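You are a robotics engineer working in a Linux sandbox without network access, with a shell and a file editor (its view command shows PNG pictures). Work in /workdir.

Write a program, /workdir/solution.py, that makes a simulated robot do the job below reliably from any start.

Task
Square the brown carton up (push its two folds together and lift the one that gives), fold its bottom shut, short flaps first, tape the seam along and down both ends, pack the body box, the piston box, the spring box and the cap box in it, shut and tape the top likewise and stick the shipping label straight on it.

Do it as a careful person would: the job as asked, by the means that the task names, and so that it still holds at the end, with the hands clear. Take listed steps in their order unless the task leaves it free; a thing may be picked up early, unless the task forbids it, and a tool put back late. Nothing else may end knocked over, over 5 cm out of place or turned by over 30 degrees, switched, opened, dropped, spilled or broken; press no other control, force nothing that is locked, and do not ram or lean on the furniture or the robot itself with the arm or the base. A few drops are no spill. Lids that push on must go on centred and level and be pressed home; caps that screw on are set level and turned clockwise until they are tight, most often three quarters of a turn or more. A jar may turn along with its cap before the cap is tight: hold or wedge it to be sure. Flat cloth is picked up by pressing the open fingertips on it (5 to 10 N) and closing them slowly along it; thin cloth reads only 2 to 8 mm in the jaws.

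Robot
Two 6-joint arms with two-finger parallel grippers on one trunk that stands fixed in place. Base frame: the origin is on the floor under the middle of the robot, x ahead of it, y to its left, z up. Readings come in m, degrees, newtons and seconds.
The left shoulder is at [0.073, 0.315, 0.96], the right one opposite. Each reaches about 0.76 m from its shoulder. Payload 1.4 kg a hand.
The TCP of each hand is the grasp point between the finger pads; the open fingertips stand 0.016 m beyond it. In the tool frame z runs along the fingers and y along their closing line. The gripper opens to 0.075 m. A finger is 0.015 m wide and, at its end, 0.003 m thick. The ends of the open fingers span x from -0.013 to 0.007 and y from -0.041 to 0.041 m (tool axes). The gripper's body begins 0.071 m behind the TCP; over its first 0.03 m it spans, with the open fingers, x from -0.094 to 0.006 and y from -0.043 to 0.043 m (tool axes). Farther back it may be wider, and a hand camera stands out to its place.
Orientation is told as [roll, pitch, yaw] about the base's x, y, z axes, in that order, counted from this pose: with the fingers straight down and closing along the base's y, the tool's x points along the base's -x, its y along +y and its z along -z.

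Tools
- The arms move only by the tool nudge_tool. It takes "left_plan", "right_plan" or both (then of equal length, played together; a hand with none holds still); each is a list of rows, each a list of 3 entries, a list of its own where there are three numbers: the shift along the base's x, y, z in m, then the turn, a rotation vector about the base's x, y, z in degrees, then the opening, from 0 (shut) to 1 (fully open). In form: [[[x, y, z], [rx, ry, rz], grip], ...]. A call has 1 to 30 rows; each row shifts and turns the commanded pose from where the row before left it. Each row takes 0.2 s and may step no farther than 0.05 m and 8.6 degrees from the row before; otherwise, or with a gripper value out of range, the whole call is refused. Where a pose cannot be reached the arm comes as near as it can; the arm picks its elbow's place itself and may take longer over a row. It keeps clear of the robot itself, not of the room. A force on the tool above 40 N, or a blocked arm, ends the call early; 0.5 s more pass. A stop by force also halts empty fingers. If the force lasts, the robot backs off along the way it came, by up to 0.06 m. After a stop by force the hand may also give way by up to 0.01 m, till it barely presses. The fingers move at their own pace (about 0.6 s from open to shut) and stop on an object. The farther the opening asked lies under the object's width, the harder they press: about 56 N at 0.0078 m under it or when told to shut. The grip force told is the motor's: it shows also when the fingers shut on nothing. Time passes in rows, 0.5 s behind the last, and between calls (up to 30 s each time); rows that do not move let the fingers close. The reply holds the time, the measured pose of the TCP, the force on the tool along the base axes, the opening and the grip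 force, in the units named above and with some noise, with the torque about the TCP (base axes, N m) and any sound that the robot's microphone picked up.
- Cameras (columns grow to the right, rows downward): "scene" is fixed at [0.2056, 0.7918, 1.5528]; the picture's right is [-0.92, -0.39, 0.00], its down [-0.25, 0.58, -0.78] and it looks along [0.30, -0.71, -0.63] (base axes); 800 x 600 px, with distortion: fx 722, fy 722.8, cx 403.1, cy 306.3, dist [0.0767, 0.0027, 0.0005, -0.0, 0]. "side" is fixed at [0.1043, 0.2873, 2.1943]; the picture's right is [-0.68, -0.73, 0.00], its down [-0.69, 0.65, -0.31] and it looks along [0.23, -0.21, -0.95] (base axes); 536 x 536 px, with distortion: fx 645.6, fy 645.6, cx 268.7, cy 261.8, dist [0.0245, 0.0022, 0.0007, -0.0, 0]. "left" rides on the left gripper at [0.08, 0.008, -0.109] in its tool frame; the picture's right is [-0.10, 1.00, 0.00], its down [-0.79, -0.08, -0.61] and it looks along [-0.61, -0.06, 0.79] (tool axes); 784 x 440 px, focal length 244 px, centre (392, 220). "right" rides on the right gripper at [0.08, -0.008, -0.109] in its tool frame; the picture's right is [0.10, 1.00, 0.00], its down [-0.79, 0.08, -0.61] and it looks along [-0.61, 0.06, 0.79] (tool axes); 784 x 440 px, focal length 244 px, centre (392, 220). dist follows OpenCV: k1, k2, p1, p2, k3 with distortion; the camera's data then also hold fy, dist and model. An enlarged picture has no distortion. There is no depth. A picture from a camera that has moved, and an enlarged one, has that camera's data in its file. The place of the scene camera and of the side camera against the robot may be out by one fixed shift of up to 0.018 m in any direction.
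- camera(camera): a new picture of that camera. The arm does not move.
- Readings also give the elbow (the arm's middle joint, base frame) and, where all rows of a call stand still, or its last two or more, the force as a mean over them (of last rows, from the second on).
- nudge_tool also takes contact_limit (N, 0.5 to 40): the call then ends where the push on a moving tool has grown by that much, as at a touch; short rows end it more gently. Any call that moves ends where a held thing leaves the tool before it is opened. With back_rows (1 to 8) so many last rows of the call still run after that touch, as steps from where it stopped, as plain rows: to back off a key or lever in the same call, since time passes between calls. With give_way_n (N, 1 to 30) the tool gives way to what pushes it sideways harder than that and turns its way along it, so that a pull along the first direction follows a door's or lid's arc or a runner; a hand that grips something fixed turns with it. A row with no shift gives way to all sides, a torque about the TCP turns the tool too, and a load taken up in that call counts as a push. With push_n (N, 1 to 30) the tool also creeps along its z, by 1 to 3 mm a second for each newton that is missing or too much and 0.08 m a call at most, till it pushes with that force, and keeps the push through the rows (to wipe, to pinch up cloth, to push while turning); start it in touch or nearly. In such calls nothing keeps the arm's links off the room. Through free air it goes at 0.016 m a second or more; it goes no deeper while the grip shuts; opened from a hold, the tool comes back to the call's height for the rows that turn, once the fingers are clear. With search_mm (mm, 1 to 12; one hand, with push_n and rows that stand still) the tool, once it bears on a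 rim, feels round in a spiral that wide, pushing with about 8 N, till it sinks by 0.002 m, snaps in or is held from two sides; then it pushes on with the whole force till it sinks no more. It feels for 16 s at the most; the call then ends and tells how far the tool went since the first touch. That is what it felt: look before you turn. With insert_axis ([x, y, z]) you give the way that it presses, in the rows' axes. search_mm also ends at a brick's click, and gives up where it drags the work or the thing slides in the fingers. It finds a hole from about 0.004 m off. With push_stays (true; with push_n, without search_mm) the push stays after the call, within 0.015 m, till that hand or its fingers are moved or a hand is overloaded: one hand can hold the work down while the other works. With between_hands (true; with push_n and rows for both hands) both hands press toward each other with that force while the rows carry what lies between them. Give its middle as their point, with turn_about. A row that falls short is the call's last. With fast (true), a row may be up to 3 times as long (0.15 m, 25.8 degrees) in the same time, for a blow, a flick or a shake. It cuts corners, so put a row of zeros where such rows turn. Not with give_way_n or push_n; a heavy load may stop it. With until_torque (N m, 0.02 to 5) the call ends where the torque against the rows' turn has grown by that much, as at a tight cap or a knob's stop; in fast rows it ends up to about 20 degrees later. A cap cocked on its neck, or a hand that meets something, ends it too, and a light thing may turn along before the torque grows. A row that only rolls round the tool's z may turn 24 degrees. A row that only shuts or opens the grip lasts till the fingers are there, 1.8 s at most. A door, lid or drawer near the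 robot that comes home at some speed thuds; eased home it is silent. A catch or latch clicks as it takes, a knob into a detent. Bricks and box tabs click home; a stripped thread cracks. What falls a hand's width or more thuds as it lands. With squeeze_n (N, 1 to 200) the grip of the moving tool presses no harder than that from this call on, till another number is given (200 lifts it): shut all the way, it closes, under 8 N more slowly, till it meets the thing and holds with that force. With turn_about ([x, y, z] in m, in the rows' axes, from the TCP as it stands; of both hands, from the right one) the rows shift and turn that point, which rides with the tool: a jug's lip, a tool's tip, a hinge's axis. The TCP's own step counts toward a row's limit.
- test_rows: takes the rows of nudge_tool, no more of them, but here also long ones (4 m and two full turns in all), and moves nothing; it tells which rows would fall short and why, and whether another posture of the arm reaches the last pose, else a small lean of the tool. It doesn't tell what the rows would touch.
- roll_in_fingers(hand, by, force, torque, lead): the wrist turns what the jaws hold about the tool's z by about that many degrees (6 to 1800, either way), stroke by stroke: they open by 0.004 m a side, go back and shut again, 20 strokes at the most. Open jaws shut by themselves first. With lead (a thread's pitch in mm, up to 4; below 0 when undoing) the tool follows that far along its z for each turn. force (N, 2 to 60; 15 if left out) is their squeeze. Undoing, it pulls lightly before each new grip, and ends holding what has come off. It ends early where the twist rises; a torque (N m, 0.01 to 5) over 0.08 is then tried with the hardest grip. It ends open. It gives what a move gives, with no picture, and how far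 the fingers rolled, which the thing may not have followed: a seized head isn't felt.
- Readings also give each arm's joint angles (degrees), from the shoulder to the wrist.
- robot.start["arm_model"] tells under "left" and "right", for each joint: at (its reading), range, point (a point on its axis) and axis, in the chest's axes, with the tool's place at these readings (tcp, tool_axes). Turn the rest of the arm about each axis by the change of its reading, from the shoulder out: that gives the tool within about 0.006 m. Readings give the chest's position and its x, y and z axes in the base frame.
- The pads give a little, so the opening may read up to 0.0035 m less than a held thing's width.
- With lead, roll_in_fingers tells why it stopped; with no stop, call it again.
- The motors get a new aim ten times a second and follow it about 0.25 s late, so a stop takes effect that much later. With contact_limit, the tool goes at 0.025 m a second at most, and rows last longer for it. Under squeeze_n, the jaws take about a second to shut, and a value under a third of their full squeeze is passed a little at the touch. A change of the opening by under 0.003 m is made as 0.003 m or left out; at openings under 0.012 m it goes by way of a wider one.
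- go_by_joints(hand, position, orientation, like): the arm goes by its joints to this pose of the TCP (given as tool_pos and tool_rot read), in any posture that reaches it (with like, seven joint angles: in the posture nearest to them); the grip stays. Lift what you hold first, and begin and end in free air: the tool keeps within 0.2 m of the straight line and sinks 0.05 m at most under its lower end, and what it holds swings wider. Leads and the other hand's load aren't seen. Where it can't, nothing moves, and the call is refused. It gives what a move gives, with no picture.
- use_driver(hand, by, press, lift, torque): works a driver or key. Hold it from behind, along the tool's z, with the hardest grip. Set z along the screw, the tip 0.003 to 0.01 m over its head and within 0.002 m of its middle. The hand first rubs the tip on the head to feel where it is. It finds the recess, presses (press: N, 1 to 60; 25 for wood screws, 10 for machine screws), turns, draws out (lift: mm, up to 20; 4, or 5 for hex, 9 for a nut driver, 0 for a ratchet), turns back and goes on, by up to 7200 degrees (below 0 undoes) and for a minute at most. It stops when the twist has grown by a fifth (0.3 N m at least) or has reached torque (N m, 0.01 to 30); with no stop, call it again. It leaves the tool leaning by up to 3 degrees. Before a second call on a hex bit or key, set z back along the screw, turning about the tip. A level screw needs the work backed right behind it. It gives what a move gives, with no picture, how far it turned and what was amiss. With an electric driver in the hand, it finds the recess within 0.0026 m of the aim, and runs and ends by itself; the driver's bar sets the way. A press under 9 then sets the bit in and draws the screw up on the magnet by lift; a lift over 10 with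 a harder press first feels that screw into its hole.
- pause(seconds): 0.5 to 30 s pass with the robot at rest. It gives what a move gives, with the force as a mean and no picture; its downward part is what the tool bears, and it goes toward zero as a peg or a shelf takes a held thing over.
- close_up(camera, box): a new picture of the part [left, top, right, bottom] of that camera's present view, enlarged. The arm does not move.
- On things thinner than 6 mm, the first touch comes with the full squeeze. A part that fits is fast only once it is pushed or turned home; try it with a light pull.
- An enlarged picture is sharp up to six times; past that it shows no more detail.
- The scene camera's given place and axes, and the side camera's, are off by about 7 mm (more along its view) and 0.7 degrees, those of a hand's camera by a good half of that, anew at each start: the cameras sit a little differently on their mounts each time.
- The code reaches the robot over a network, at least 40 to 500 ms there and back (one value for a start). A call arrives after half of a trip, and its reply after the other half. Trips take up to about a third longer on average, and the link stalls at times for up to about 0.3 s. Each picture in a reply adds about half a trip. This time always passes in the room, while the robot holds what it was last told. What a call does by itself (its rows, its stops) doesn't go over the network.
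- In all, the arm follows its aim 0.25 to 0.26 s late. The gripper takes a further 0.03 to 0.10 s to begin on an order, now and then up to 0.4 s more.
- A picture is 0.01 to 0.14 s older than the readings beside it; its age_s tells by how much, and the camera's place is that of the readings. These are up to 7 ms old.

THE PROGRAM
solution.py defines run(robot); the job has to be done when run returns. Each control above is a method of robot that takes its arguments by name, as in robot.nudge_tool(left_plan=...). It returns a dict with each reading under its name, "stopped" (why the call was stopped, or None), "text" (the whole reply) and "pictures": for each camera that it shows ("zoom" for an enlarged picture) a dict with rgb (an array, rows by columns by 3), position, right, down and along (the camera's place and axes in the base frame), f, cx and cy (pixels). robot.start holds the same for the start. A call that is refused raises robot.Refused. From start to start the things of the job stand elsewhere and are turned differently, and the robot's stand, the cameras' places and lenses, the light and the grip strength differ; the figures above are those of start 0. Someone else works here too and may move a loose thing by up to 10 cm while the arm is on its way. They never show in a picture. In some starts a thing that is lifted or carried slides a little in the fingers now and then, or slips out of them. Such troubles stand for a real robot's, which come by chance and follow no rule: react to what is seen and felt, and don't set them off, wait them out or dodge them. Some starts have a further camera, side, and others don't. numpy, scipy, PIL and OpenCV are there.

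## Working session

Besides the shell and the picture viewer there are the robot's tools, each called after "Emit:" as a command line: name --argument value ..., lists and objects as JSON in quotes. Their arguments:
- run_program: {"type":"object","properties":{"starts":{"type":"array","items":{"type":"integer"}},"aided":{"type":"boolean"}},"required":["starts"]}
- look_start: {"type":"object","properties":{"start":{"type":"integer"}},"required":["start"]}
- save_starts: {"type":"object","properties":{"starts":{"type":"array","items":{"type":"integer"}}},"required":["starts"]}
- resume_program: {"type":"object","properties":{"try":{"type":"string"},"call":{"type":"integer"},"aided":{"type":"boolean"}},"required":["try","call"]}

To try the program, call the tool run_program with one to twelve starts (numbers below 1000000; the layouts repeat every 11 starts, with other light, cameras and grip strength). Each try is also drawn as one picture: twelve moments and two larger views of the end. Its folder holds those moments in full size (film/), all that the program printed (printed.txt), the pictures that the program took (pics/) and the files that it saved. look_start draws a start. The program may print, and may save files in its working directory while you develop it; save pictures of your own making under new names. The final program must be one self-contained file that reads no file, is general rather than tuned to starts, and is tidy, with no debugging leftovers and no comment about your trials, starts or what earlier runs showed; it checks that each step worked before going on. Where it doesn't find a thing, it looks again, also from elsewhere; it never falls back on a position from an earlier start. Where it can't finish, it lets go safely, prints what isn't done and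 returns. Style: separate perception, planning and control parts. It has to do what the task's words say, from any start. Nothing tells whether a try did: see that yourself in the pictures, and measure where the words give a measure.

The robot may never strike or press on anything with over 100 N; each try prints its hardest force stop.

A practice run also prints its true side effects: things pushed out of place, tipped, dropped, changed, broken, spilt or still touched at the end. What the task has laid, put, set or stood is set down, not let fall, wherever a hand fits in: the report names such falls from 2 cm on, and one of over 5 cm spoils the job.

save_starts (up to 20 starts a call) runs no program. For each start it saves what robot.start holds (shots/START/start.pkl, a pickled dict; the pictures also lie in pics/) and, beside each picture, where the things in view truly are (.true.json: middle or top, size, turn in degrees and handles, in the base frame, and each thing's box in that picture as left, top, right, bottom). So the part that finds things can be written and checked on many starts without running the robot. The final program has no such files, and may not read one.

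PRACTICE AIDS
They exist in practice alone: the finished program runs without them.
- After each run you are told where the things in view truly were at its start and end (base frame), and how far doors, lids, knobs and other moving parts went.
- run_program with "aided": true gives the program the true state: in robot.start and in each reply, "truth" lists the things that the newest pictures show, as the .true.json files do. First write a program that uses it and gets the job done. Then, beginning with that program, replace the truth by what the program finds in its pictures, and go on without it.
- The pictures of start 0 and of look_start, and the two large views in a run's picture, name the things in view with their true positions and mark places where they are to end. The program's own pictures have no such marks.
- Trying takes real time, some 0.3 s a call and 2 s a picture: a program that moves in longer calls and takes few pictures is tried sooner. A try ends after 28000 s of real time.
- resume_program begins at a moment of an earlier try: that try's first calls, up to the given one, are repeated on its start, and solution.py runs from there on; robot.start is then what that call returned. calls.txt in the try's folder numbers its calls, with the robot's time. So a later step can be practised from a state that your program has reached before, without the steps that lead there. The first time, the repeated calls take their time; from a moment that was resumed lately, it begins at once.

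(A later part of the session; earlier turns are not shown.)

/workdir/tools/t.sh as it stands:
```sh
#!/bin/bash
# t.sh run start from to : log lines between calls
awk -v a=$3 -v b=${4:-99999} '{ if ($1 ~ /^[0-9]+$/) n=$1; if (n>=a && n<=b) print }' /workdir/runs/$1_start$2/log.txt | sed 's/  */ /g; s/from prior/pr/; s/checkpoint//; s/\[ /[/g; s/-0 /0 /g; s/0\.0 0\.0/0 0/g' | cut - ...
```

View /workdir/runs/071_start35/film.png

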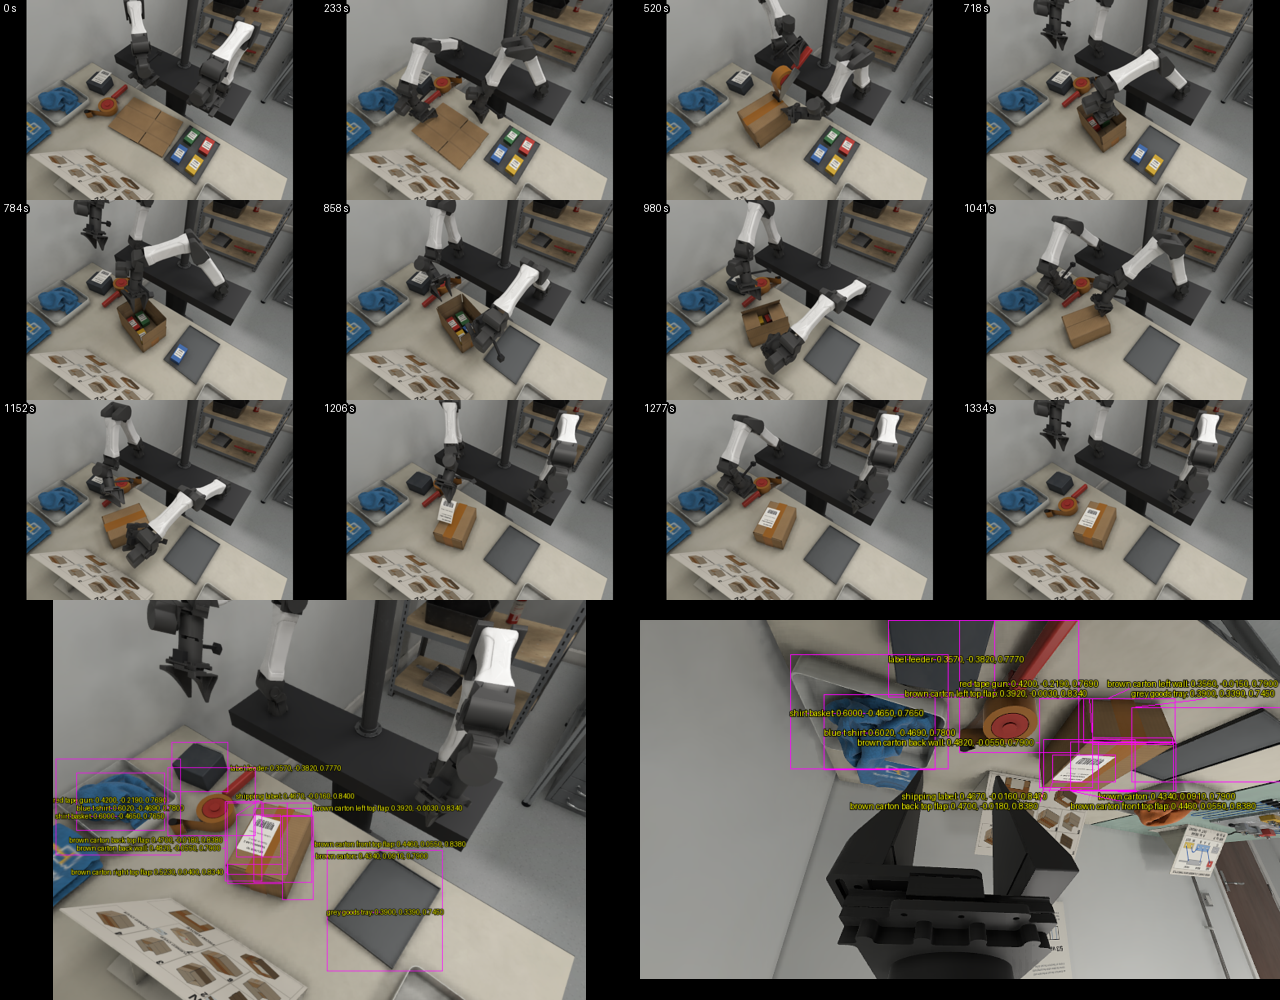

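```bash
cd /workdir; ls runs/071_start35 runs/071_start35/film; tools/t.sh 071 33 288 324
```

```text
runs/071_start35:
calls.txt
cp_blank.pkl
cp_bottom.pkl
cp_creased.pkl
cp_gun.pkl
cp_home.pkl
cp_label.pkl
cp_long-1.pkl
cp_long1.pkl
cp_over.pkl
cp_packed.pkl
cp_placed.pkl
cp_rest.pkl
cp_shifted.pkl
cp_short-1.pkl
cp_short1.pkl
cp_square.pkl
cp_survey.pkl
cp_top.pkl
cp_turned-1.pkl
cp_turned1.pkl
cp_up.pkl
film
film.png
ld814.pkl
ld814.png
lf830.pkl
lf830.png
lg847.pkl
lg847.png
log.txt
pics
printed.txt
see_0062.pkl
see_0067.pkl
see_0081.pkl
see_0087.pkl
see_0101.pkl
see_0105.pkl
see_0111.pkl
see_0118.pkl
see_0123.pkl
see_0149.pkl
see_0153.pkl
see_0159.pkl
see_0165.pkl
see_0172.pkl
see_0187.pkl
see_0192.pkl
see_0223.pkl
see_0229.pkl
see_0240.pkl
see_0246.pkl
see_0264.pkl
see_0277.pkl
see_0282.pkl
see_0297.pkl
see_0302.pkl
see_0345.pkl
see_0348.pkl
see_0354.pkl
see_0371.pkl
see_0378.pkl
see_0393.pkl
see_0398.pkl
see_0404.pkl
see_0413.pkl
see_0427.pkl
see_0431.pkl
see_0435.pkl
see_0440.pkl
see_0452.pkl
see_0464.pkl
see_0468.pkl
see_0472.pkl
see_0477.pkl
see_0493.pkl
see_0498.pkl
see_0510.pkl
see_0523.pkl
see_0527.pkl
see_0531.pkl
see_0536.pkl
see_0554.pkl
see_0559.pkl
see_0571.pkl
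see_0585.pkl
see_0589.pkl
see_0594.pkl
see_0626.pkl
see_0632.pkl
see_0646.pkl
see_0652.pkl
see_0666.pkl
see_0672.pkl
see_0689.pkl
see_0702.pkl
see_0707.pkl
see_0722.pkl
see_0727.pkl
see_0772.pkl
see_0776.pkl
see_0782.pkl
see_0795.pkl
see_0799.pkl
see_0805.pkl
see_0856.pkl
see_0861.pkl
see_0875.pkl
see_0881.pkl
see_0896.pkl
solution.py
z348.pkl
z348.png
z776.pkl
z776.png

runs/071_start35/film:
00_0s.png
01_233s.png
02_520s.png
03_718s.png
04_784s.png
05_858s.png
06_980s.png
07_1041s.png
08_1152s.png
09_1206s.png
10_1277s.png
11_1334s.png
291 <lambda> t540 R 475 -251 842 e -3 0 -4/0 1 0 F -3 -1 0 w54
292 move t541 R 476 -251 842 e -3 0 -4/0 1 0 F -2 0 0 w54
 see 295 gun 0.62/0.62/0.62/0.62 (siscri) at [0.424 -0.27 0.769] h-180 pr [1. -0.] 0.7 tilt 0 ERR -2.4 -5.0 0.0 | 0 0 0.2 !!
296 move t546 R 479 -251 770 e -1 0 -1/0 0 0 F 1 0 0 w54
297 move t548 R 477 -251 767 e -3 0 -4/0 1 0 F -1 0 2 w22
298 move t550 R 483 -250 852 e 4 1 -4/0 0 -1 F 0 0 -5 w22
 plan tape [14. 7.73 58.69 0.06 80. -41.79 -61.6 ] 0.238
299 tape_far t561 R 655 -44 1080 e -1 5 -4/0 1 1 F -5 -1 -5 w22
300 move t563 R 646 -44 1044 e 2 1 -10/0 1 0 F 3 1 -4 w22
301 move t564 R 644 -45 1055 e 0 0 0/0 0 0 F 3 0 -3 w22
302 move t565 R 634 -43 1060 e 2 -2 5/0 -1 0 F 6 -1 -3 w22
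 roller [-121.178 1.042 -49.738] shift [0. -0.625 0. ]
303 move t568 L 449 21 926 e -2 3 -7/1 1 0 F -4 2 15 w28 | R 632 -42 1097 e 0 -1 2/0 0 0 F 3 -3 -5 w22
 ! 303 ['heard: rip']
 roller [-117.606 0.196 -12.617] shift [0. -0.743 0. ]
304 move t569 L 447 21 926 e -3 3 -7/1 1 0 F -3 1 16 w28 g4:10+0,100 | R 633 -42 1100 e 0 -1 6/0 -1 0 F -1 -1 -5 w22
 roller [-119.906 -0.259 -9.354] shift [-0.606 -0.587 0. ]
305 move t572 R 618 -35 1127 e 0 0 2/0 0 0 F 2 1 -4 w22
 roller [-94.814 -0.767 16.758] shift [-0.606 -0.127 0. ]
306 move t574 R 616 -36 1125 e 0 0 6/0 0 0 F 2 0 -2 w22
 ! 306 ['heard: rip']
 roller [-93.663 -0.835 14.765] shift [-0.606 0.374 0. ]
307 move t576 R 590 -28 1123 e 3 -2 4/0 -2 -1 F 2 0 3 w22
 ! 307 ['heard: rip']
 roller [-60.395 0.26 12.718] shift [-0.606 0.218 0. ]
308 move t578 L 449 19 929 e 2 -2 4/0 -1 0 F -2 2 7 w28 g4:8+0,86
309 move t584 L 494 78 916 e -1 0 -5/0 2 0 F 0 -1 15 w0
310 move t588 R 495 3 1118 e 1 -2 0/0 0 -1 F 2 1 3 w22
 ! 310 ['heard: rip, rip']
 roller [-1.407 3.48 12.562] shift [-0.606 -1.87 3.718]
311 move t593 R 390 38 1095 e 0 -3 1/0 1 -1 F 2 1 0 w22
 ! 311 ['heard: rip, rip, rip']
 roller [50.385 2.459 12.548] shift [-0.606 -3.345 3.718]
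312 move t598 R 310 67 1060 e 0 -4 1/0 1 0 F 0 0 1 w22
 ! 312 ['heard: rip, rip, rip']
 roller [92.999 0.827 12.029] shift [-0.606 -3.841 3.718]
313 move t599 R 311 68 1062 e 1 -2 3/1 0 0 F 0 0 -4 w22
 roller [91.277 -2.032 15.544] shift [-0.606 -2.622 3.718]
314 move t602 R 275 80 1028 e 0 -1 1/0 1 0 F 0 0 -4 w22
 roller [127.346 -2.034 -16.961] shift [-0.606 -1.402 6.544]
315 move t604 R 275 81 1027 e 0 0 0/0 1 0 F 0 0 -3 w22
316 move t604 R 276 81 1027 e 1 0 0/0 0 0 F 0 1 -4 w22
317 move t606 R 283 77 1028 e -1 0 1/0 -1 0 F -3 2 -3 w22
 ! 317 ['heard: rip']
 roller [114.23 -1.038 -11.035] shift [-0.606 -0.779 6.544]
318 move t608 L 493 79 916 e -2 0 -6/0 2 0 F 2 -1 15 w0 g4:10+0,76 | R 289 74 1012 e 3 -2 3/-1 -2 -1 F -4 1 -2 w22
 ! 318 ['heard: rip']
 roller [106.567 2.271 -25.358] shift [-2.77 -2.142 6.544]
319 move t610 R 289 75 996 e 3 -2 2/-1 -2 -1 F -3 1 -3 w22
 ! 319 ['heard: rip']
 roller [106.69 1.631 -41.619] shift [-2.77 -3.121 6.544]
320 move t612 R 309 67 1016 e 1 -4 1/0 -1 -1 F -3 0 -6 w22
 tilt 50 [106.571 1.165 -44.522]
321 move t614 R 311 59 990 e -6 -9 -34/-5 5 -1 F 0 0 -4 w22
 !! STOP 321 stopped in row 4 (right hand): the arm was blocked; the commanded pose is now the measured one ['stopped in row 4 (right hand): the arm was blocked; the comm
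322 move t617 L 494 78 925 e -2 -1 3/-1 1 -1 F 0 0 0 w0 g4:10+1,76 | R 309 53 978 e -7 -14 -45/-7 6 -1 F 0 1 -4 w22
 !! STOP 322 stopped in row 9 (right hand): the arm was blocked; the commanded pose is now the measured one ['stopped in row 9 (right hand): the arm was blocked; the comm
!! RETRY 322 seal an arm was stopped
323 move t618 L 494 79 920 e 1 1 -5/1 1 1 F 0 0 1 w0 | R 311 53 983 e 2 0 5/0 -2 0 F 1 2 -5 w22
324 move t620 L 495 79 929 e 2 1 5/0 -1 0 F 1 0 3 w20
```

```bash
cd /workdir; grep -n "^class \|^def \|    def " src/plan.py src/steps.py src/space.py src/control.py | awk -F: '{printf "%s:%s:%s\n", substr($1,5,2), $2, $3}' | sed 's/  */ /g; s/(.*//' | tr '\n' ';'; echo; cat tools/off.py
```

```text
pl:10:def natural;pl:20:def touching;pl:25:def pressing;pl:32:def pad_of;pl:37:def outline;pl:46:def placed;pl:55:def flat_pose;pl:60:class Squaring;pl:66: def __init__;pl:70: def pin;pl:74: def pin_force;pl:77: def fold;pl:87: def ease;pl:93: def plan;pl:102:def gun_spheres;pl:113:def gun_grasp;pl:119:def lying_gun;pl:126:def gun_ease;pl:137:def plan_gun_stand;pl:141: def score;pl:151:def plan_gun_turn;pl:155: def score;pl:176:def flap_grasp;pl:181:def plan_blank;pl:186: def score;pl:201:class Dragging;pl:207: def __init__;pl:212: def middle;pl:215: def hand;pl:221: def plan;pl:226: def score;pl:242:def standing_pose;pl:248:def rim_of;pl:258:def resting_marks;pl:265:def flap_face;pl:274:def upper_flap;pl:281:def side_way;pl:286:def rooms_with;pl:293:def body_box;pl:299:class Turning;pl:305: def __init__;pl:312: def body;pl:317: def marks;pl:324:class FlapCarrying;pl:329: def __init__;pl:334: def hand;pl:341: def plan;pl:351: def way;pl:356: def judge;pl:367: def score;pl:385:class FlapSliding;pl:392:class Pinching;pl:398: def __init__;pl:406: def hands;pl:415: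 def mark;pl:426:class Tipping;pl:436: def body;pl:444: def plan;pl:447: def score;pl:459:class Shifting;pl:464: def body;pl:468: def plan;pl:476:def work_place;pl:486:def goods_grasp;pl:491:def goods_ease;pl:498:def room_without;pl:502:class Packing;pl:509: def __init__;pl:518: def box;pl:524: def plan;pl:529: def score;pl:541:def plan_goods_grasp;pl:547:def plan_goods_turn;pl:552: def place;pl:555: def score;pl:572:class Folding;pl:575: def __init__;pl:579: def way;pl:583: def radius;pl:586: def hand;pl:591: def push;pl:595: def reached;pl:601: def marks;pl:605: def plan;pl:610: def score;pl:619:class ShortFolding;pl:627: def __init__;pl:633: def stages;pl:636: def contact;pl:642:class LongFolding;pl:651: def __init__;pl:659: def stages;pl:662: def across;pl:666: def contact;pl:671: def seam_hand;pl:677: def marks;pl:683:class Creasing;pl:689: def __init__;pl:692: def hand;pl:695: def fold;pl:700: def plan;pl:704: def score;pl:716:class Taping;pl:724: def __init__;pl:730: def hand;pl:736: def mark;pl:746: def plan;pl:753: def place;pl:757: def score;pl:767:class Labelling;pl:777: def __init__;pl:785: def pinch;pl:790: def taking;pl:793: def peeling;pl:797: def laying;pl:802: def rub;pl:805: def mark;pl:814: def plan;pl:822: def place;pl:827: def score;pl:843:def plan_look;pl:845: def pose;pl:848: def score;pl:858:def plan_survey;st:14:class Packer;st:15: def __init__;st:24: def attempt;st:38: def let_go;st:58: def put_back;st:74: def survey;st:96: def find;st:113: def close_in;st:125: def approach;st:131: def withdraw;st:138: def take_gun;st:153: def put_gun;st:167: def move_gun;st:171: def turn_gun_round;st:175: def go;st:185: def put_gun_back;st:194: def drag_blank;st:197: def go;st:213: def place_blank;st:224: def lift_fold;st:226: def force;st:230: def pin;st:239: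 def pin_blank;st:258: def open_blank;st:262: def go;st:295: def over_bend;st:313: def square_up;st:321: def bring;st:328: def go;st:354: def carry_by_flap;st:373: def pinch;st:378: def pinch_carton;st:381: def go;st:397: def leave_carton;st:404: def tip_over;st:416: def shift_carton;st:427: def reach_flaps;st:431: def go;st:443: def bend;st:471: def fold_short_flaps;st:488: def with_flaps;st:494: def crease;st:497: def go;st:523: def fold_long_flaps;st:563: def hold_seam;st:567: def go;st:577: def take_goods;st:591: def slid;st:598: def check_goods;st:602: def leave_goods;st:613: def return_goods;st:629: def pack;st:670: def pack_all;st:678: def roll;st:690: def tape_far_end;st:713: def tape_near_end;st:734: def tape_seam;st:757: def take_label;st:771: def lay_label;st:788: def press_label;st:797: def place_label;st:800: def go;st:813: def stick_label;st:834: def long_folds;st:840: def seal;st:853: def shut_end;st:860: def turn_over;st:865: def steps;st:871: def mark;st:874: def look_label;st:878: def watch;sp:26:class Box;sp:29: def __init__;sp:32: def moved;sp:35: def corners;sp:39:class Room;sp:42: def __init__;sp:48: def plus;sp:51: def gap;sp:62:def hand_spheres;sp:71:def arm_spheres;sp:81:def clearance;sp:86:def ease;sp:108:def blend;sp:114:def best;sp:139:def standing_off;sp:141: def score;sp:149:def sweep;sp:158:def route;sp:160: def gap;sp:167: def least;sp:172: def detour;sp:177: def score;co:12:class Failed;co:16:class Arms;co:19: def __init__;co:34: def _told;co:37: def joints;co:40: def pose;co:43: def tip;co:46: def touch;co:50: def width;co:53: def force;co:56: def heard;co:61: def idle;co:65: def shape;co:68: def spheres;co:71: def _bearing;co:76: def _rebase;co:83: def _regain;co:94: def _aimed;co:104: def _play;co:138: def move;co:156: def _follow;co:168: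 def steer;co:177: def push;co:181: def feel_down;co:192: def settle;co:205: def set_grip;co:208: def wait;co:211: def travel;co:251: def picture;
import os
os.makedirs('/workdir/tmp/dry',exist_ok=True); os.chdir('/workdir/tmp/dry')
exec(''.join(open('/workdir/src/%s.py' % n).read() for n in ('geom','space','model','vision','sight','plan','control','steps','dev')))
def log(*a): print(*[round(x,3) if isinstance(x,float) else x for x in a],flush=True)
def load(run, name):
    return _unpack(pickle.load(open(('/workdir/runs/%s/cp_%s.pkl' if 'start' in run else '/workdir/tmp/%s/cp_%s.pkl') % (run, name), 'rb')))['state']['packer']
def explain(room,left=None,right=None,shapes=None,fingers=None):
    o=[];A=[]
    for hand,pose in (('left',left),('right',right)):
        if pose is not None:
            q,m=inverse(hand,pose); s=arm_spheres(hand,q,(shapes or {}).get(hand,SHUT_HAND)); A.append(s)
            k=int(np.argmin([room.gap(s[i:i+1]) for i in range(7,FINGERS.start)]))+7
            o.append('%s q%s m%.0f room%.0f(%d)%s'%(hand[0],q.round().astype(int).tolist(),m,1000*room.gap(s[7:FINGERS.start]),k-LINKS,'' if fingers is None else ' fing%.0f'%(1000*fingers.gap(s[FINGERS]))))
    print('     ',' | '.join(o),'arms%.0f'%(1000*clearance(*A)) if len(A)==2 else '')
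```

```bash
cd /workdir; cat src/space.py
```

```text
# ---------------------------------------------------------------------------
# Planning: room for the arms
# ---------------------------------------------------------------------------

TABLE_Z = 0.74
FULL_OPENING = 0.075
FINGERTIP = vec(0, 0, 0.016)

# Spheres (x, y, z in the tool's axes, radius) that stand for one shut finger and for the rest of the hand.
FINGER_SPHERES = np.array([
    [0.0005, 0.001, 0.010, 0.006], [-0.005, 0.001, -0.002, 0.010], [-0.007, 0.003, -0.023, 0.013], [-0.027, 0.003, -0.025, 0.010],
    [-0.008, 0.011, -0.052, 0.015], [-0.040, 0.010, -0.046, 0.014], [-0.063, 0.012, -0.056, 0.013], [-0.084, 0.013, -0.063, 0.012]])
PALM_SPHERES = np.array([
    [-0.012, 0.026, -0.078, 0.020], [-0.012, -0.026, -0.078, 0.020], [-0.076, 0.026, -0.078, 0.020],
    [-0.076, -0.026, -0.078, 0.020], [-0.046, 0, -0.098, 0.042], [-0.044, 0, -0.135, 0.034],
    [0.010, 0, -0.123, 0.012], [0.048, 0, -0.123, 0.012], [0.087, 0, -0.121, 0.023]])
LINK_SHARES = np.array([(1 - s) * np.eye(4)[i] + s * np.eye(4)[i + 1]
                        for i, n in enumerate((5, 6, 2)) for s in np.linspace(0, 1, n + 1)[1:]])
LINKS = len(LINK_SHARES) + 1
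FINGERS = slice(LINKS + len(PALM_SPHERES), LINKS + len(PALM_SPHERES) + 2 * len(FINGER_SPHERES))
KNUCKLES = FINGERS.start + np.flatnonzero(np.tile(FINGER_SPHERES[:, 2] < -0.02, 2))


class Box:
    """A block in the room: its middle and axes, and its half sizes."""

    def __init__(self, frame, half):
        self.frame, self.half = frame, np.array(half, float)

    def moved(self, pose):
        return Box(pose * self.frame, self.half)

    def corners(self):
        return self.frame * (self.half * np.array([(x, y, z) for x in (-1, 1) for y in (-1, 1) for z in (-1, 1)]))


class Room:
    """A set of blocks to keep clear of."""

    def __init__(self, boxes, base=None):
        parts = [np.array(part) for part in zip(*[([box.frame.p], box.frame.R, [box.half]) for box in boxes])]
        if base is not None:
            parts = [np.concatenate(pair) for pair in zip(parts, (base.middles, base.axes, base.halves))]
        self.middles, self.axes, self.halves = parts

    def plus(self, boxes):
        return Room(boxes, self)

    def gap(self, spheres):
        """Least gap between the spheres and the blocks."""
        over = np.abs((spheres[:, :3] - self.middles) @ self.axes) - self.halves
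        outside = np.sqrt((np.maximum(over, 0) ** 2).sum(axis=2)) + np.minimum(over.max(axis=2), 0)
        return (outside - spheres[:, 3]).min()


TABLE = Box(Pose((0.7, 0, TABLE_Z - 0.2)), (0.5, 1.2, 0.2))
TRUNK = [Box(Pose((0, 0, 0.70)), (0.137, 0.447, 0.232)), Box(Pose((-0.02, 0, 1.4)), (0.07, 0.07, 0.5))]


def hand_spheres(opening=0.0, held=None):
    """The hand at this opening (m), with the spheres of what it holds, in the tool's axes."""
    finger = FINGER_SPHERES + (0, opening / 2, 0, 0)
    return np.vstack([PALM_SPHERES, finger, finger * (1, -1, 1, 1)] + ([] if held is None else [held]))


SHUT_HAND, OPEN_HAND = hand_spheres(), hand_spheres(FULL_OPENING)


def arm_spheres(hand, q, shape=SHUT_HAND):
    """Spheres (x, y, z, radius) that stand for the arm and its hand at these joint angles."""
    tool, points, axes = chain(hand, q)
    spheres = np.empty((LINKS + len(shape), 4))
    spheres[:LINKS - 1, :3], spheres[:LINKS, 3] = LINK_SHARES @ points[1:5], 0.044
    spheres[LINKS - 1, :3] = points[4] + 0.048 * SIDE[hand] * axes[4]
    spheres[LINKS:, :3], spheres[LINKS:, 3] = tool * shape[:, :3], shape[:, 3]
    return spheres


def clearance(a, b):
    """Least gap between two sets of spheres."""
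    return (np.sqrt(((a[:, None, :3] - b[None, :, :3]) ** 2).sum(axis=2)) - a[:, None, 3] - b[None, :, 3]).min()


def ease(room, left=None, right=None, shapes=None, fingers=None, apart=0.035):
    """How freely the arms stand at these poses: 1 is ample, 0 is just enough.

    The fingers, which are meant to touch the work, are only kept clear of the room `fingers`."""
    marks, arms = [], []
    for hand, pose in (('left', left), ('right', right)):
        if pose is not None:
            q, margin = inverse(hand, pose)
            spheres = arm_spheres(hand, q, (shapes or {}).get(hand, SHUT_HAND))
            marks += [(margin - 4) / 14, (room.gap(spheres[7:FINGERS.start]) - 0.005) / 0.025,
                      (room.gap(spheres[KNUCKLES]) + 0.001) / 0.008]
            if len(spheres) > FINGERS.stop and fingers is not None:
                marks.append((fingers.gap(spheres[FINGERS.stop:]) - 0.005) / 0.02)
            if fingers is not None:
                marks.append(fingers.gap(spheres[FINGERS]) / 0.015)
            spheres[FINGERS, 3] -= 0.008
            arms.append(spheres)
    if len(arms) == 2:
        marks.append((clearance(*arms) - apart) / 0.04)
    return blend(marks)


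def blend(marks):
    """One mark for many: a little under the least of them."""
    marks = np.asarray(marks, float)
    return marks.min() - math.log(np.exp(8 * (marks.min() - marks)).sum()) / 8


def best(score, bounds, rounds=30, tries=2, enough=0.8, near=None):
    """The parameters within the bounds that score highest, by an evolution strategy, and their score. It can start near a guess."""
    low, high = np.array(bounds, float).T
    chance, count = np.random.default_rng(0), 12 + 3 * len(low)
    weights = np.log(count // 3 + 0.5) - np.log(np.arange(count // 3) + 1)
    weights /= weights.sum()
    top, top_mark = None, -np.inf
    for _ in range(tries):
        middle, spread = (np.full(len(low), 0.5), np.eye(len(low)) * 0.09) if near is None else ((near - low) / (high - low), np.eye(len(low)) * 0.03)
        for k in range(rounds):
            trials = middle + chance.normal(size=(count * (1 if k else 3), len(low))) @ np.linalg.cholesky(spread).T
            trials = np.clip(trials, 0, 1)
            marks = np.array([score(*(low + trial * (high - low))) for trial in trials])
            order = np.argsort(-marks)[:len(weights)]
            if marks[order[0]] > top_mark:
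                top, top_mark = trials[order[0]], marks[order[0]]
            steps = trials[order] - middle
            middle, spread = middle + weights @ steps, 0.65 * spread + 0.35 * (steps.T * weights) @ steps
            if k > 4 and marks[order[0]] - marks[order[-1]] < 0.015:
                break
        if top_mark > enough:
            break
    return low + top * (high - low), top_mark


def standing_off(room, hand, pose, shift, shape=SHUT_HAND):
    """A free pose for the hand, as near as may be to this pose shifted."""
    def score(*values):
        free = ease(room, **{hand: nudged(pose.shifted(shift), values)}, shapes={hand: shape}, fingers=room)
        return blend([free, 0.5]) - 15 * np.linalg.norm(values[:3]) - 0.02 * np.linalg.norm(values[3:])

    values, mark = best(score, [(-0.025, 0.025)] * 3 + [(-15, 15)] * 3, 10, 1)
    return nudged(pose.shifted(shift), values if mark > score(*[0] * 6) else [0] * 6)


def sweep(stations, step=7.0):
    """Joint angles along straight lines between these, no farther apart than the step."""
    out = [stations[0]]
    for a, b in zip(stations, stations[1:]):
        n = max(1, math.ceil(np.abs((b - a) * (1.5, 1.5, 1.3, 1, 1, 0.7)).max() / step))
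        out += [a + (b - a) * (i + 1) / n for i in range(n)]
    return out


def route(hand, start, goal, room, shape, other):
    """Joint angles for a way through free air past the room and the other arm's spheres, and its least gap."""
    def gap(q):
        spheres = arm_spheres(hand, q, shape)
        return min(room.gap(spheres[7:]), clearance(spheres, other) - 0.025)

    ends = [inverse(hand, pose)[0] for pose in (start, goal)]
    slack = [max(0.0, 0.025 - gap(q)) for q in ends]

    def least(stations):
        way = sweep(stations)
        spare = [max(s * max(0.0, 1 - np.abs(q - end).max() / 14) for s, end in zip(slack, ends)) for q in way]
        return min(gap(q) + s for q, s in zip(way, spare))

    def detour(*p):
        vias = [inverse(hand, Pose(pose.p + p[i:i + 3], pose.toward(far, p[i + 3]).R))
                for pose, far, i in ((start, goal, 0), (goal, start, 4))]
        return [ends[0], vias[0][0], vias[1][0], ends[1]], min(vias[0][1], vias[1][1])

    def score(*p):
        stations, margin = detour(*p)
        if margin < -10:
            return margin / 14 - 5
        return blend([(margin - 4) / 8, least(stations) / 0.02, 1.4]) - 5e-4 * np.abs(np.diff(stations, axis=0)).sum()

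    stations = ends
    if least(stations) < 0.02:
        values, _ = best(score, [(-0.14, 0.1), (-0.16, 0.16), (-0.02, 0.2), (0, 0.5)] * 2, 8, 2, 0.4)
        if detour(*values)[1] > 2:
            stations = max(stations, detour(*values)[0], key=least)
    return sweep(stations), least(stations)
```

```bash
cd /workdir; sed -n 714,765p src/plan.py; sed -n 676,756p src/steps.py; sed -n 832,881p src/steps.py
```

```text
class Taping:
    """The roller goes up the far end, along the seam and down the near end, while the left hand holds the carton.

    Places are those of the roller's axle, in the axes of the rim."""

    END, TOP, DROP = LENGTH / 2 + CARD + 0.008, 0.009, 0.055
    BOUNDS = [(0, 14), (0, 40), (54, 70), (-0.05, 0.06)] + NATURAL

    def __init__(self, rim, grasp, first_tilt, middle_tilt, last_tilt, place, *turns):
        self.rim, self.grasp = Pose(rim.p, axes_zx(Z, -np.sign(rim.R[0, 0]) * rim.R[:, 0])), grasp
        self.tilts, self.shift = (first_tilt, middle_tilt, last_tilt), np.zeros(3)
        point = self.rim * vec(place, -WIDTH / 2 + 0.018, CARD / 2)
        self.steady, self.cost = pressing(point, natural('left', point, *turns), -Z), 2 * abs(place)

    def hand(self, place, height, tilt=None):
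        """At no tilt the gun's nose points down; with more, the handle leads."""
        tilt = np.interp(place, (-self.END, -0.04, self.END - 0.02), self.tilts) if tilt is None else tilt
        axes = self.rim.R @ np.column_stack([-Z, -X, Y]) @ rot(Z, tilt)
        return touching(self.rim * (vec(place, 0, height) + self.shift), axes, ROLLER) * self.grasp

    def mark(self, clutter, seam_hold=None):
        half = (LENGTH / 2 + CARD, WIDTH / 2 + CARD, (self.rim.p[2] - TABLE_Z) / 2)
        room, gun = clutter.plus([Box(self.rim * Pose(-half[2] * Z), half)]), hand_spheres(0.022, placed(self.grasp.inv(), GUN_SPHERES))
        early = [self.hand(-self.END - 0.022, -self.DROP), self.hand(-self.END - 0.022, 0.01), self.hand(-0.05, self.TOP)]
        late = [self.hand(place, self.TOP) for place in (-0.05, 0.02, self.END)] + [self.hand(self.END + 0.005, -self.DROP, tilt) for tilt in (None, 30)]
        marks = [ease(room, seam_hold, hand, {'left': SEAM_HAND, 'right': gun}, None) for hand in early]
        marks += [ease(room, right=early[0], shapes={'right': gun}, fingers=clutter)]
        return blend(marks + [ease(room, self.steady, hand, {'right': gun}, None) for hand in late] + [1.2]) - self.cost

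    @classmethod
    def plan(cls, world, grasp, seam_hold):
        rim, clutter = rim_of(world.carton)[0], Room(world.clutter(gun=False) + [TABLE])
        values, mark = best(lambda *values: cls(rim, grasp, *values).mark(clutter, seam_hold), cls.BOUNDS, enough=0.3)
        log('   plan tape', values.round(2), mark)  #DEV
        return cls(rim, grasp, *values), mark

    @classmethod
    def place(cls, world, grasp, end):
        """Where the carton is to stand, with this end up, for its long flaps and the tape: x, y and the seam's heading."""
        clutter, things = Room(world.clutter(gun=False) + [TABLE]), Room(world.clutter())

        def score(x, y, seam, *values):
            carton = standing_pose(x, y, seam, end)
            marks = [cls(rim_of(carton)[0], grasp, *values).mark(clutter), 0.6] + resting_marks(world, things, carton)
            return blend(marks) - 0.003 * abs(seam - 160) - 0.5 * math.hypot(x - 0.46, y)

        values, mark = best(score, [(0.42, 0.6), (-0.08, 0.16), (150, 175)] + cls.BOUNDS, enough=0.2)
        log('   plan tape place', values.round(2), mark)  #DEV
        return (*values[:3], end)

    # Taping

    def roll(self, plan, *stations, step=0.006, **keys):
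        """Lead the roller through stations (place, height, force in the rim's axes). Gives its miss at the last one."""
        way = [(plan.hand(place, height), plan.rim.R @ force) for place, height, force in stations]
        self.arms.move(right=way, step=step, **keys)
        place = plan.rim.inv() * self.arms.tip('right')
        miss = place - plan.shift - (stations[-1][0], 0, stations[-1][1])
        plan.shift[1] = np.clip(plan.shift[1] - 0.6 * place[1], -0.01, 0.01)
        log('        roller', 1000 * place, 'shift', 1000 * plan.shift)  #DEV
        if np.linalg.norm(miss) > 0.02 and not DRY:
            raise Failed('the roller has left its way')
        return miss

    def tape_far_end(self, plan):
        """Roll the tape up the far end and on to the top. The roller takes the corner lightly, or it would jump."""
        arms, wall, top, foot = self.arms, -plan.END, plan.TOP, -plan.DROP
        arms.travel(self.world.room(), right=plan.hand(wall - 0.025, foot + 0.03))
        arms.move(right=plan.hand(wall - 0.012, foot), step=0.015)
        arms.settle('right', within=0.002)
        hold, force = arms.goal['left']
        self.roll(plan, (wall, foot, 2 * X))
        arms.heard('rip')
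        for press in (4.5, 6.0):
            plan.shift[0] += self.roll(plan, (wall, foot, press * X), (wall, -0.015, press * X), left=(hold, force - 2 * plan.rim.R[:, 0]))[0]
            if arms.heard('rip') or DRY:
                break
            self.roll(plan, (wall, foot, X))
        else:
            raise Failed('the tape does not take')
        self.roll(plan, (wall, -0.015, 1.5 * X), left=(hold, force))
        self.roll(plan, (wall - 0.002, -0.003, NO_FORCE), (wall, top + 0.003, NO_FORCE), (wall + 0.01, top + 0.008, NO_FORCE), (wall + 0.022, top + 0.006, NO_FORCE))
        arms.settle('right', within=0.002)
        if self.roll(plan, (wall + 0.024, top, -2.5 * Z))[0] < -0.008:
            raise Failed('the roller is not on the top')
        plan.shift[2] += self.roll(plan, (wall + 0.027, top, -5 * Z), (-0.05, top, -6.5 * Z))[2]

    def tape_near_end(self, plan):
        """Take the roller round the near corner, roll the tape down that end and tip the blade into it."""
        arms, wall, top, foot = self.arms, plan.END, plan.TOP, -plan.DROP
        hold, force = arms.goal['left']
        plan.shift[2] += self.roll(plan, (wall - 0.024, top, -Z))[2]
        self.roll(plan, (wall - 0.01, top + 0.004, -0.5 * Z), (wall + 0.004, top, NO_FORCE), (wall + 0.009, -0.004, NO_FORCE), (wall + 0.009, -0.022, NO_FORCE))
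        arms.settle('right', within=0.002)
        plan.shift[0] += self.roll(plan, (wall, -0.022, -2 * X))[0]
        self.roll(plan, (wall, -0.023, -4.5 * X), (wall, -0.04, -4.5 * X), left=(hold, force + 2 * plan.rim.R[:, 0]))
        self.roll(plan, (wall, foot, -4.5 * X))
        arms.heard('snap')
        for tilt, press in ((50, 3.0), (46, 3.0), (42, 3.0), (38, 3.5), (34, 4.5), (28, 4.5)):
            arms.move(right=(plan.hand(wall + 0.0004 * (46 - tilt), foot, tilt), -press * plan.rim.R[:, 0]), turn=1.5)
            log('        tilt', tilt, 1000 * (plan.rim.inv() * arms.tip('right')))  #DEV
            if arms.heard('snap') or DRY:
                break
        else:
            raise Failed('the tape is not cut')
        arms.push(left=force, right=NO_FORCE)
        arms.move(right=[plan.hand(wall + 0.03, foot, tilt), plan.hand(wall + 0.035, top + 0.025, tilt)], step=0.015)

    def tape_seam(self):
        arms, world = self.arms, self.world
        self.take_gun(self.taping_grasp)
        plan, _ = Taping.plan(world, self.gun_in_hand.inv(), self.seam_hold)
        arms.point['right'] = self.gun_in_hand * ROLLER
        self.tape_far_end(plan)
        arms.push(left=-2 * Z)
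        lifted = arms.pose('left').shifted(0.03 * Z)
        arms.move(left=[lifted, plan.steady.shifted(0.03 * Z), plan.steady.shifted(0.004 * Z), (plan.steady, -14 * Z)], grips={'left': 0}, step=0.02)
        for place, press in ((0.0, 6.5), (0.05, 6.0), (plan.END - 0.024, 5.0)):
            self.roll(plan, (place, plan.TOP, -press * Z))
        self.tape_near_end(plan)
        arms.point['right'] = FINGERTIP
        arms.push(left=-1 * Z)
        arms.move(left=arms.pose('left').shifted(0.05 * Z))
        self.put_gun(self.stand)
        self.find('carton', *self.with_flaps(Y, (50, 50)))
        self.watch()  #DEV
        if self.long_folds()['left'][1] < 75:
            raise Failed('the tape does not hold')

    # The label

    # The whole job

    def long_folds(self):
        """For each hand, the upper long flap on its side and that flap's fold."""
        world = self.world
        flaps = {hand: upper_flap(world.carton, side_way(rim_of(world.carton)[0], Y, hand)) for hand in SIDE}
        return {hand: (flap, world.flaps.get(flap, 0.0)) for hand, flap in flaps.items()}

    def seal(self):
        (_, left), (flap, right) = self.long_folds().values()
        if flap[1] > 0 and right < 15:
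            self.crease(flap)
            self.mark('creased')  #DEV
        if min(left, right) < 75:
            self.fold_long_flaps()
        else:
            self.maybe = self.with_flaps(Y, (50, 50))
            self.hold_seam()
        self.mark('long%d' % flap[1])  #DEV
        self.tape_seam()

    def shut_end(self, end):
        self.attempt(self.fold_short_flaps)
        self.mark('short%d' % end)  #DEV
        self.attempt(self.bring, *Taping.place(self.world, self.taping_grasp, end))
        self.mark('turned%d' % end)  #DEV
        self.attempt(self.seal, tries=4)

    def turn_over(self):
        self.attempt(lambda: self.world.standing() and self.tip_over(), tries=4)
        self.mark('over')  #DEV
        self.attempt(self.bring, *work_place(self.world, 1))

    def steps(self):
        return [('survey', self.survey), ('gun', self.turn_gun_round), ('square', lambda: self.attempt(self.square_up, tries=6)),
                ('up', lambda: self.attempt(self.bring, *work_place(self.world, -1))),
                ('bottom', lambda: self.shut_end(-1)), ('placed', self.turn_over), ('packed', self.pack_all), ('top', lambda: self.shut_end(1)),
                ('label', self.stick_label), ('home', self.put_gun_back), ('rest', lambda: self.arms.travel(self.world.room(), **REST))]

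    def mark(self, name):  #DEV
        CP[0](name)  #DEV

    def look_label(self, name):  #DEV
        t = T['shipping label']; zoom(self.arms, 'scene', self.arms.tip('right') if name < 'f' else rim_of(self.world.carton)[0].p if self.world.standing() else self.arms.tip('left') if name == 'f' else np.array(t['centre']), 0.09 if name < 'f' else 0.13, 'l%s%03d' % (name, _N[0]))  #DEV
        t = T['shipping label']; log('   label', name, t.get('centre'), t.get('yaw'), t.get('tilt'), t.get('foot_top_z'))  #DEV

    def watch(self, name=None):  #DEV
        arms = self.arms; t = T.get('red tape gun', {'centre': Z}); g = arms.pose('right') * self.gun_in_hand  #DEV
        zoom(arms, 'scene', self.world.carton * BODY_MIDDLE + 0.07 * Z, 0.17, 'z%03d' % _N[0])  #DEV
```

```bash
cd /workdir; for s in 33 41 37 43; do grep -E "plan tape" runs/071_start$s/log.txt | sed 's/  */ /g' | cut -c1-140; done; for c in "33 321" "33 322" "41 344" "37 788" "37 790" "43 803"; do set -- $c; echo "== $c"; grep -E "^ *$2 " runs/071_start$1/calls.txt | cut -c1-400; done; ls runs/071_start33/film
```

```text
 plan tape place [ 0.53 -0.01 160.04 14. 35.29 59.77 0.06 80. -45.55 -66.19] 0.2
 plan tape [ 14. 7.73 58.69 0.06 80. -41.79 -61.6 ] 0.238
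 plan tape [ 14. 26.32 56.59 0. 70.35 -55. 31.41] -2.357
 plan tape [ 14. 16.39 56.11 0.06 80. -40.54 -70.04] 0.237
 plan tape [ 14. 8. 56.74 -0. 56.4 -55. -110. ] -0.869
 plan tape place [ 0.49 -0.02 160.09 13.69 34.75 55. 0.06 79.85 -39.58 -66.01] 0.215
 plan tape [ 12.67 0. 54. 0.06 80. -36.97 -63.9 ] 0.242
 plan tape [ 14. 7.63 62.18 0.06 80. -39.78 -65.97] 0.238
 plan tape [ 14. 22.43 55.99 -0. 29.56 -55. -77.32] -0.948
 plan tape [ 10.77 0. 54. 0.06 80. -36.32 -71.11] 0.239
 plan tape place [ 0.5 -0. 160.46 13.34 40. 54.31 0.06 80. -38.18 -55.01] 0.207
 plan tape [ 14. 10.64 54.35 0.06 80. -42.77 -68.06] 0.233
 plan tape place [ 0.53 -0. 151.53 14. 36.72 54.01 0.06 77.14 -50.12 -49.07] 0.015
 plan tape [ 13.99 3.93 54. -0.01 78.07 -54.35 -68.51] 0.038
 plan tape [ 13.91 11.8 54. -0.01 75.37 -55. -61.69] 0.095
 plan tape place [ 0.5 0.03 160.31 12.11 33.14 54. 0.06 80. -41.84 -60.64] 0.207
 plan tape [ 9.08 15.02 57.61 0.06 80. -43.21 -64.77] 0.239
 plan tape place [ 0.59 0.03 154.6 14. 38.67 54. 0.06 80. -49.83 -54.41] 0.143
 plan tape [ 14. 22.91 56.45 -0. 71.27 -43.69 10.08] -1.673
 plan tape [ 14. 25.67 58.29 -0. 71.4 -40.34 -53.35] -1.724
== 33 321
321 613.9 s nudge_tool
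== 33 322
322 617.0 s nudge_tool
== 41 344
344 584.4 s nudge_tool
== 37 788
788 1480.2 s nudge_tool
== 37 790
790 1485.0 s nudge_tool
== 43 803
803 1235.1 s nudge_tool
00_0s.png
01_69s.png
02_169s.png
03_242s.png
04_320s.png
05_420s.png
06_537s.png
07_624s.png
08_676s.png
09_740s.png
10_865s.png
11_961s.png
```

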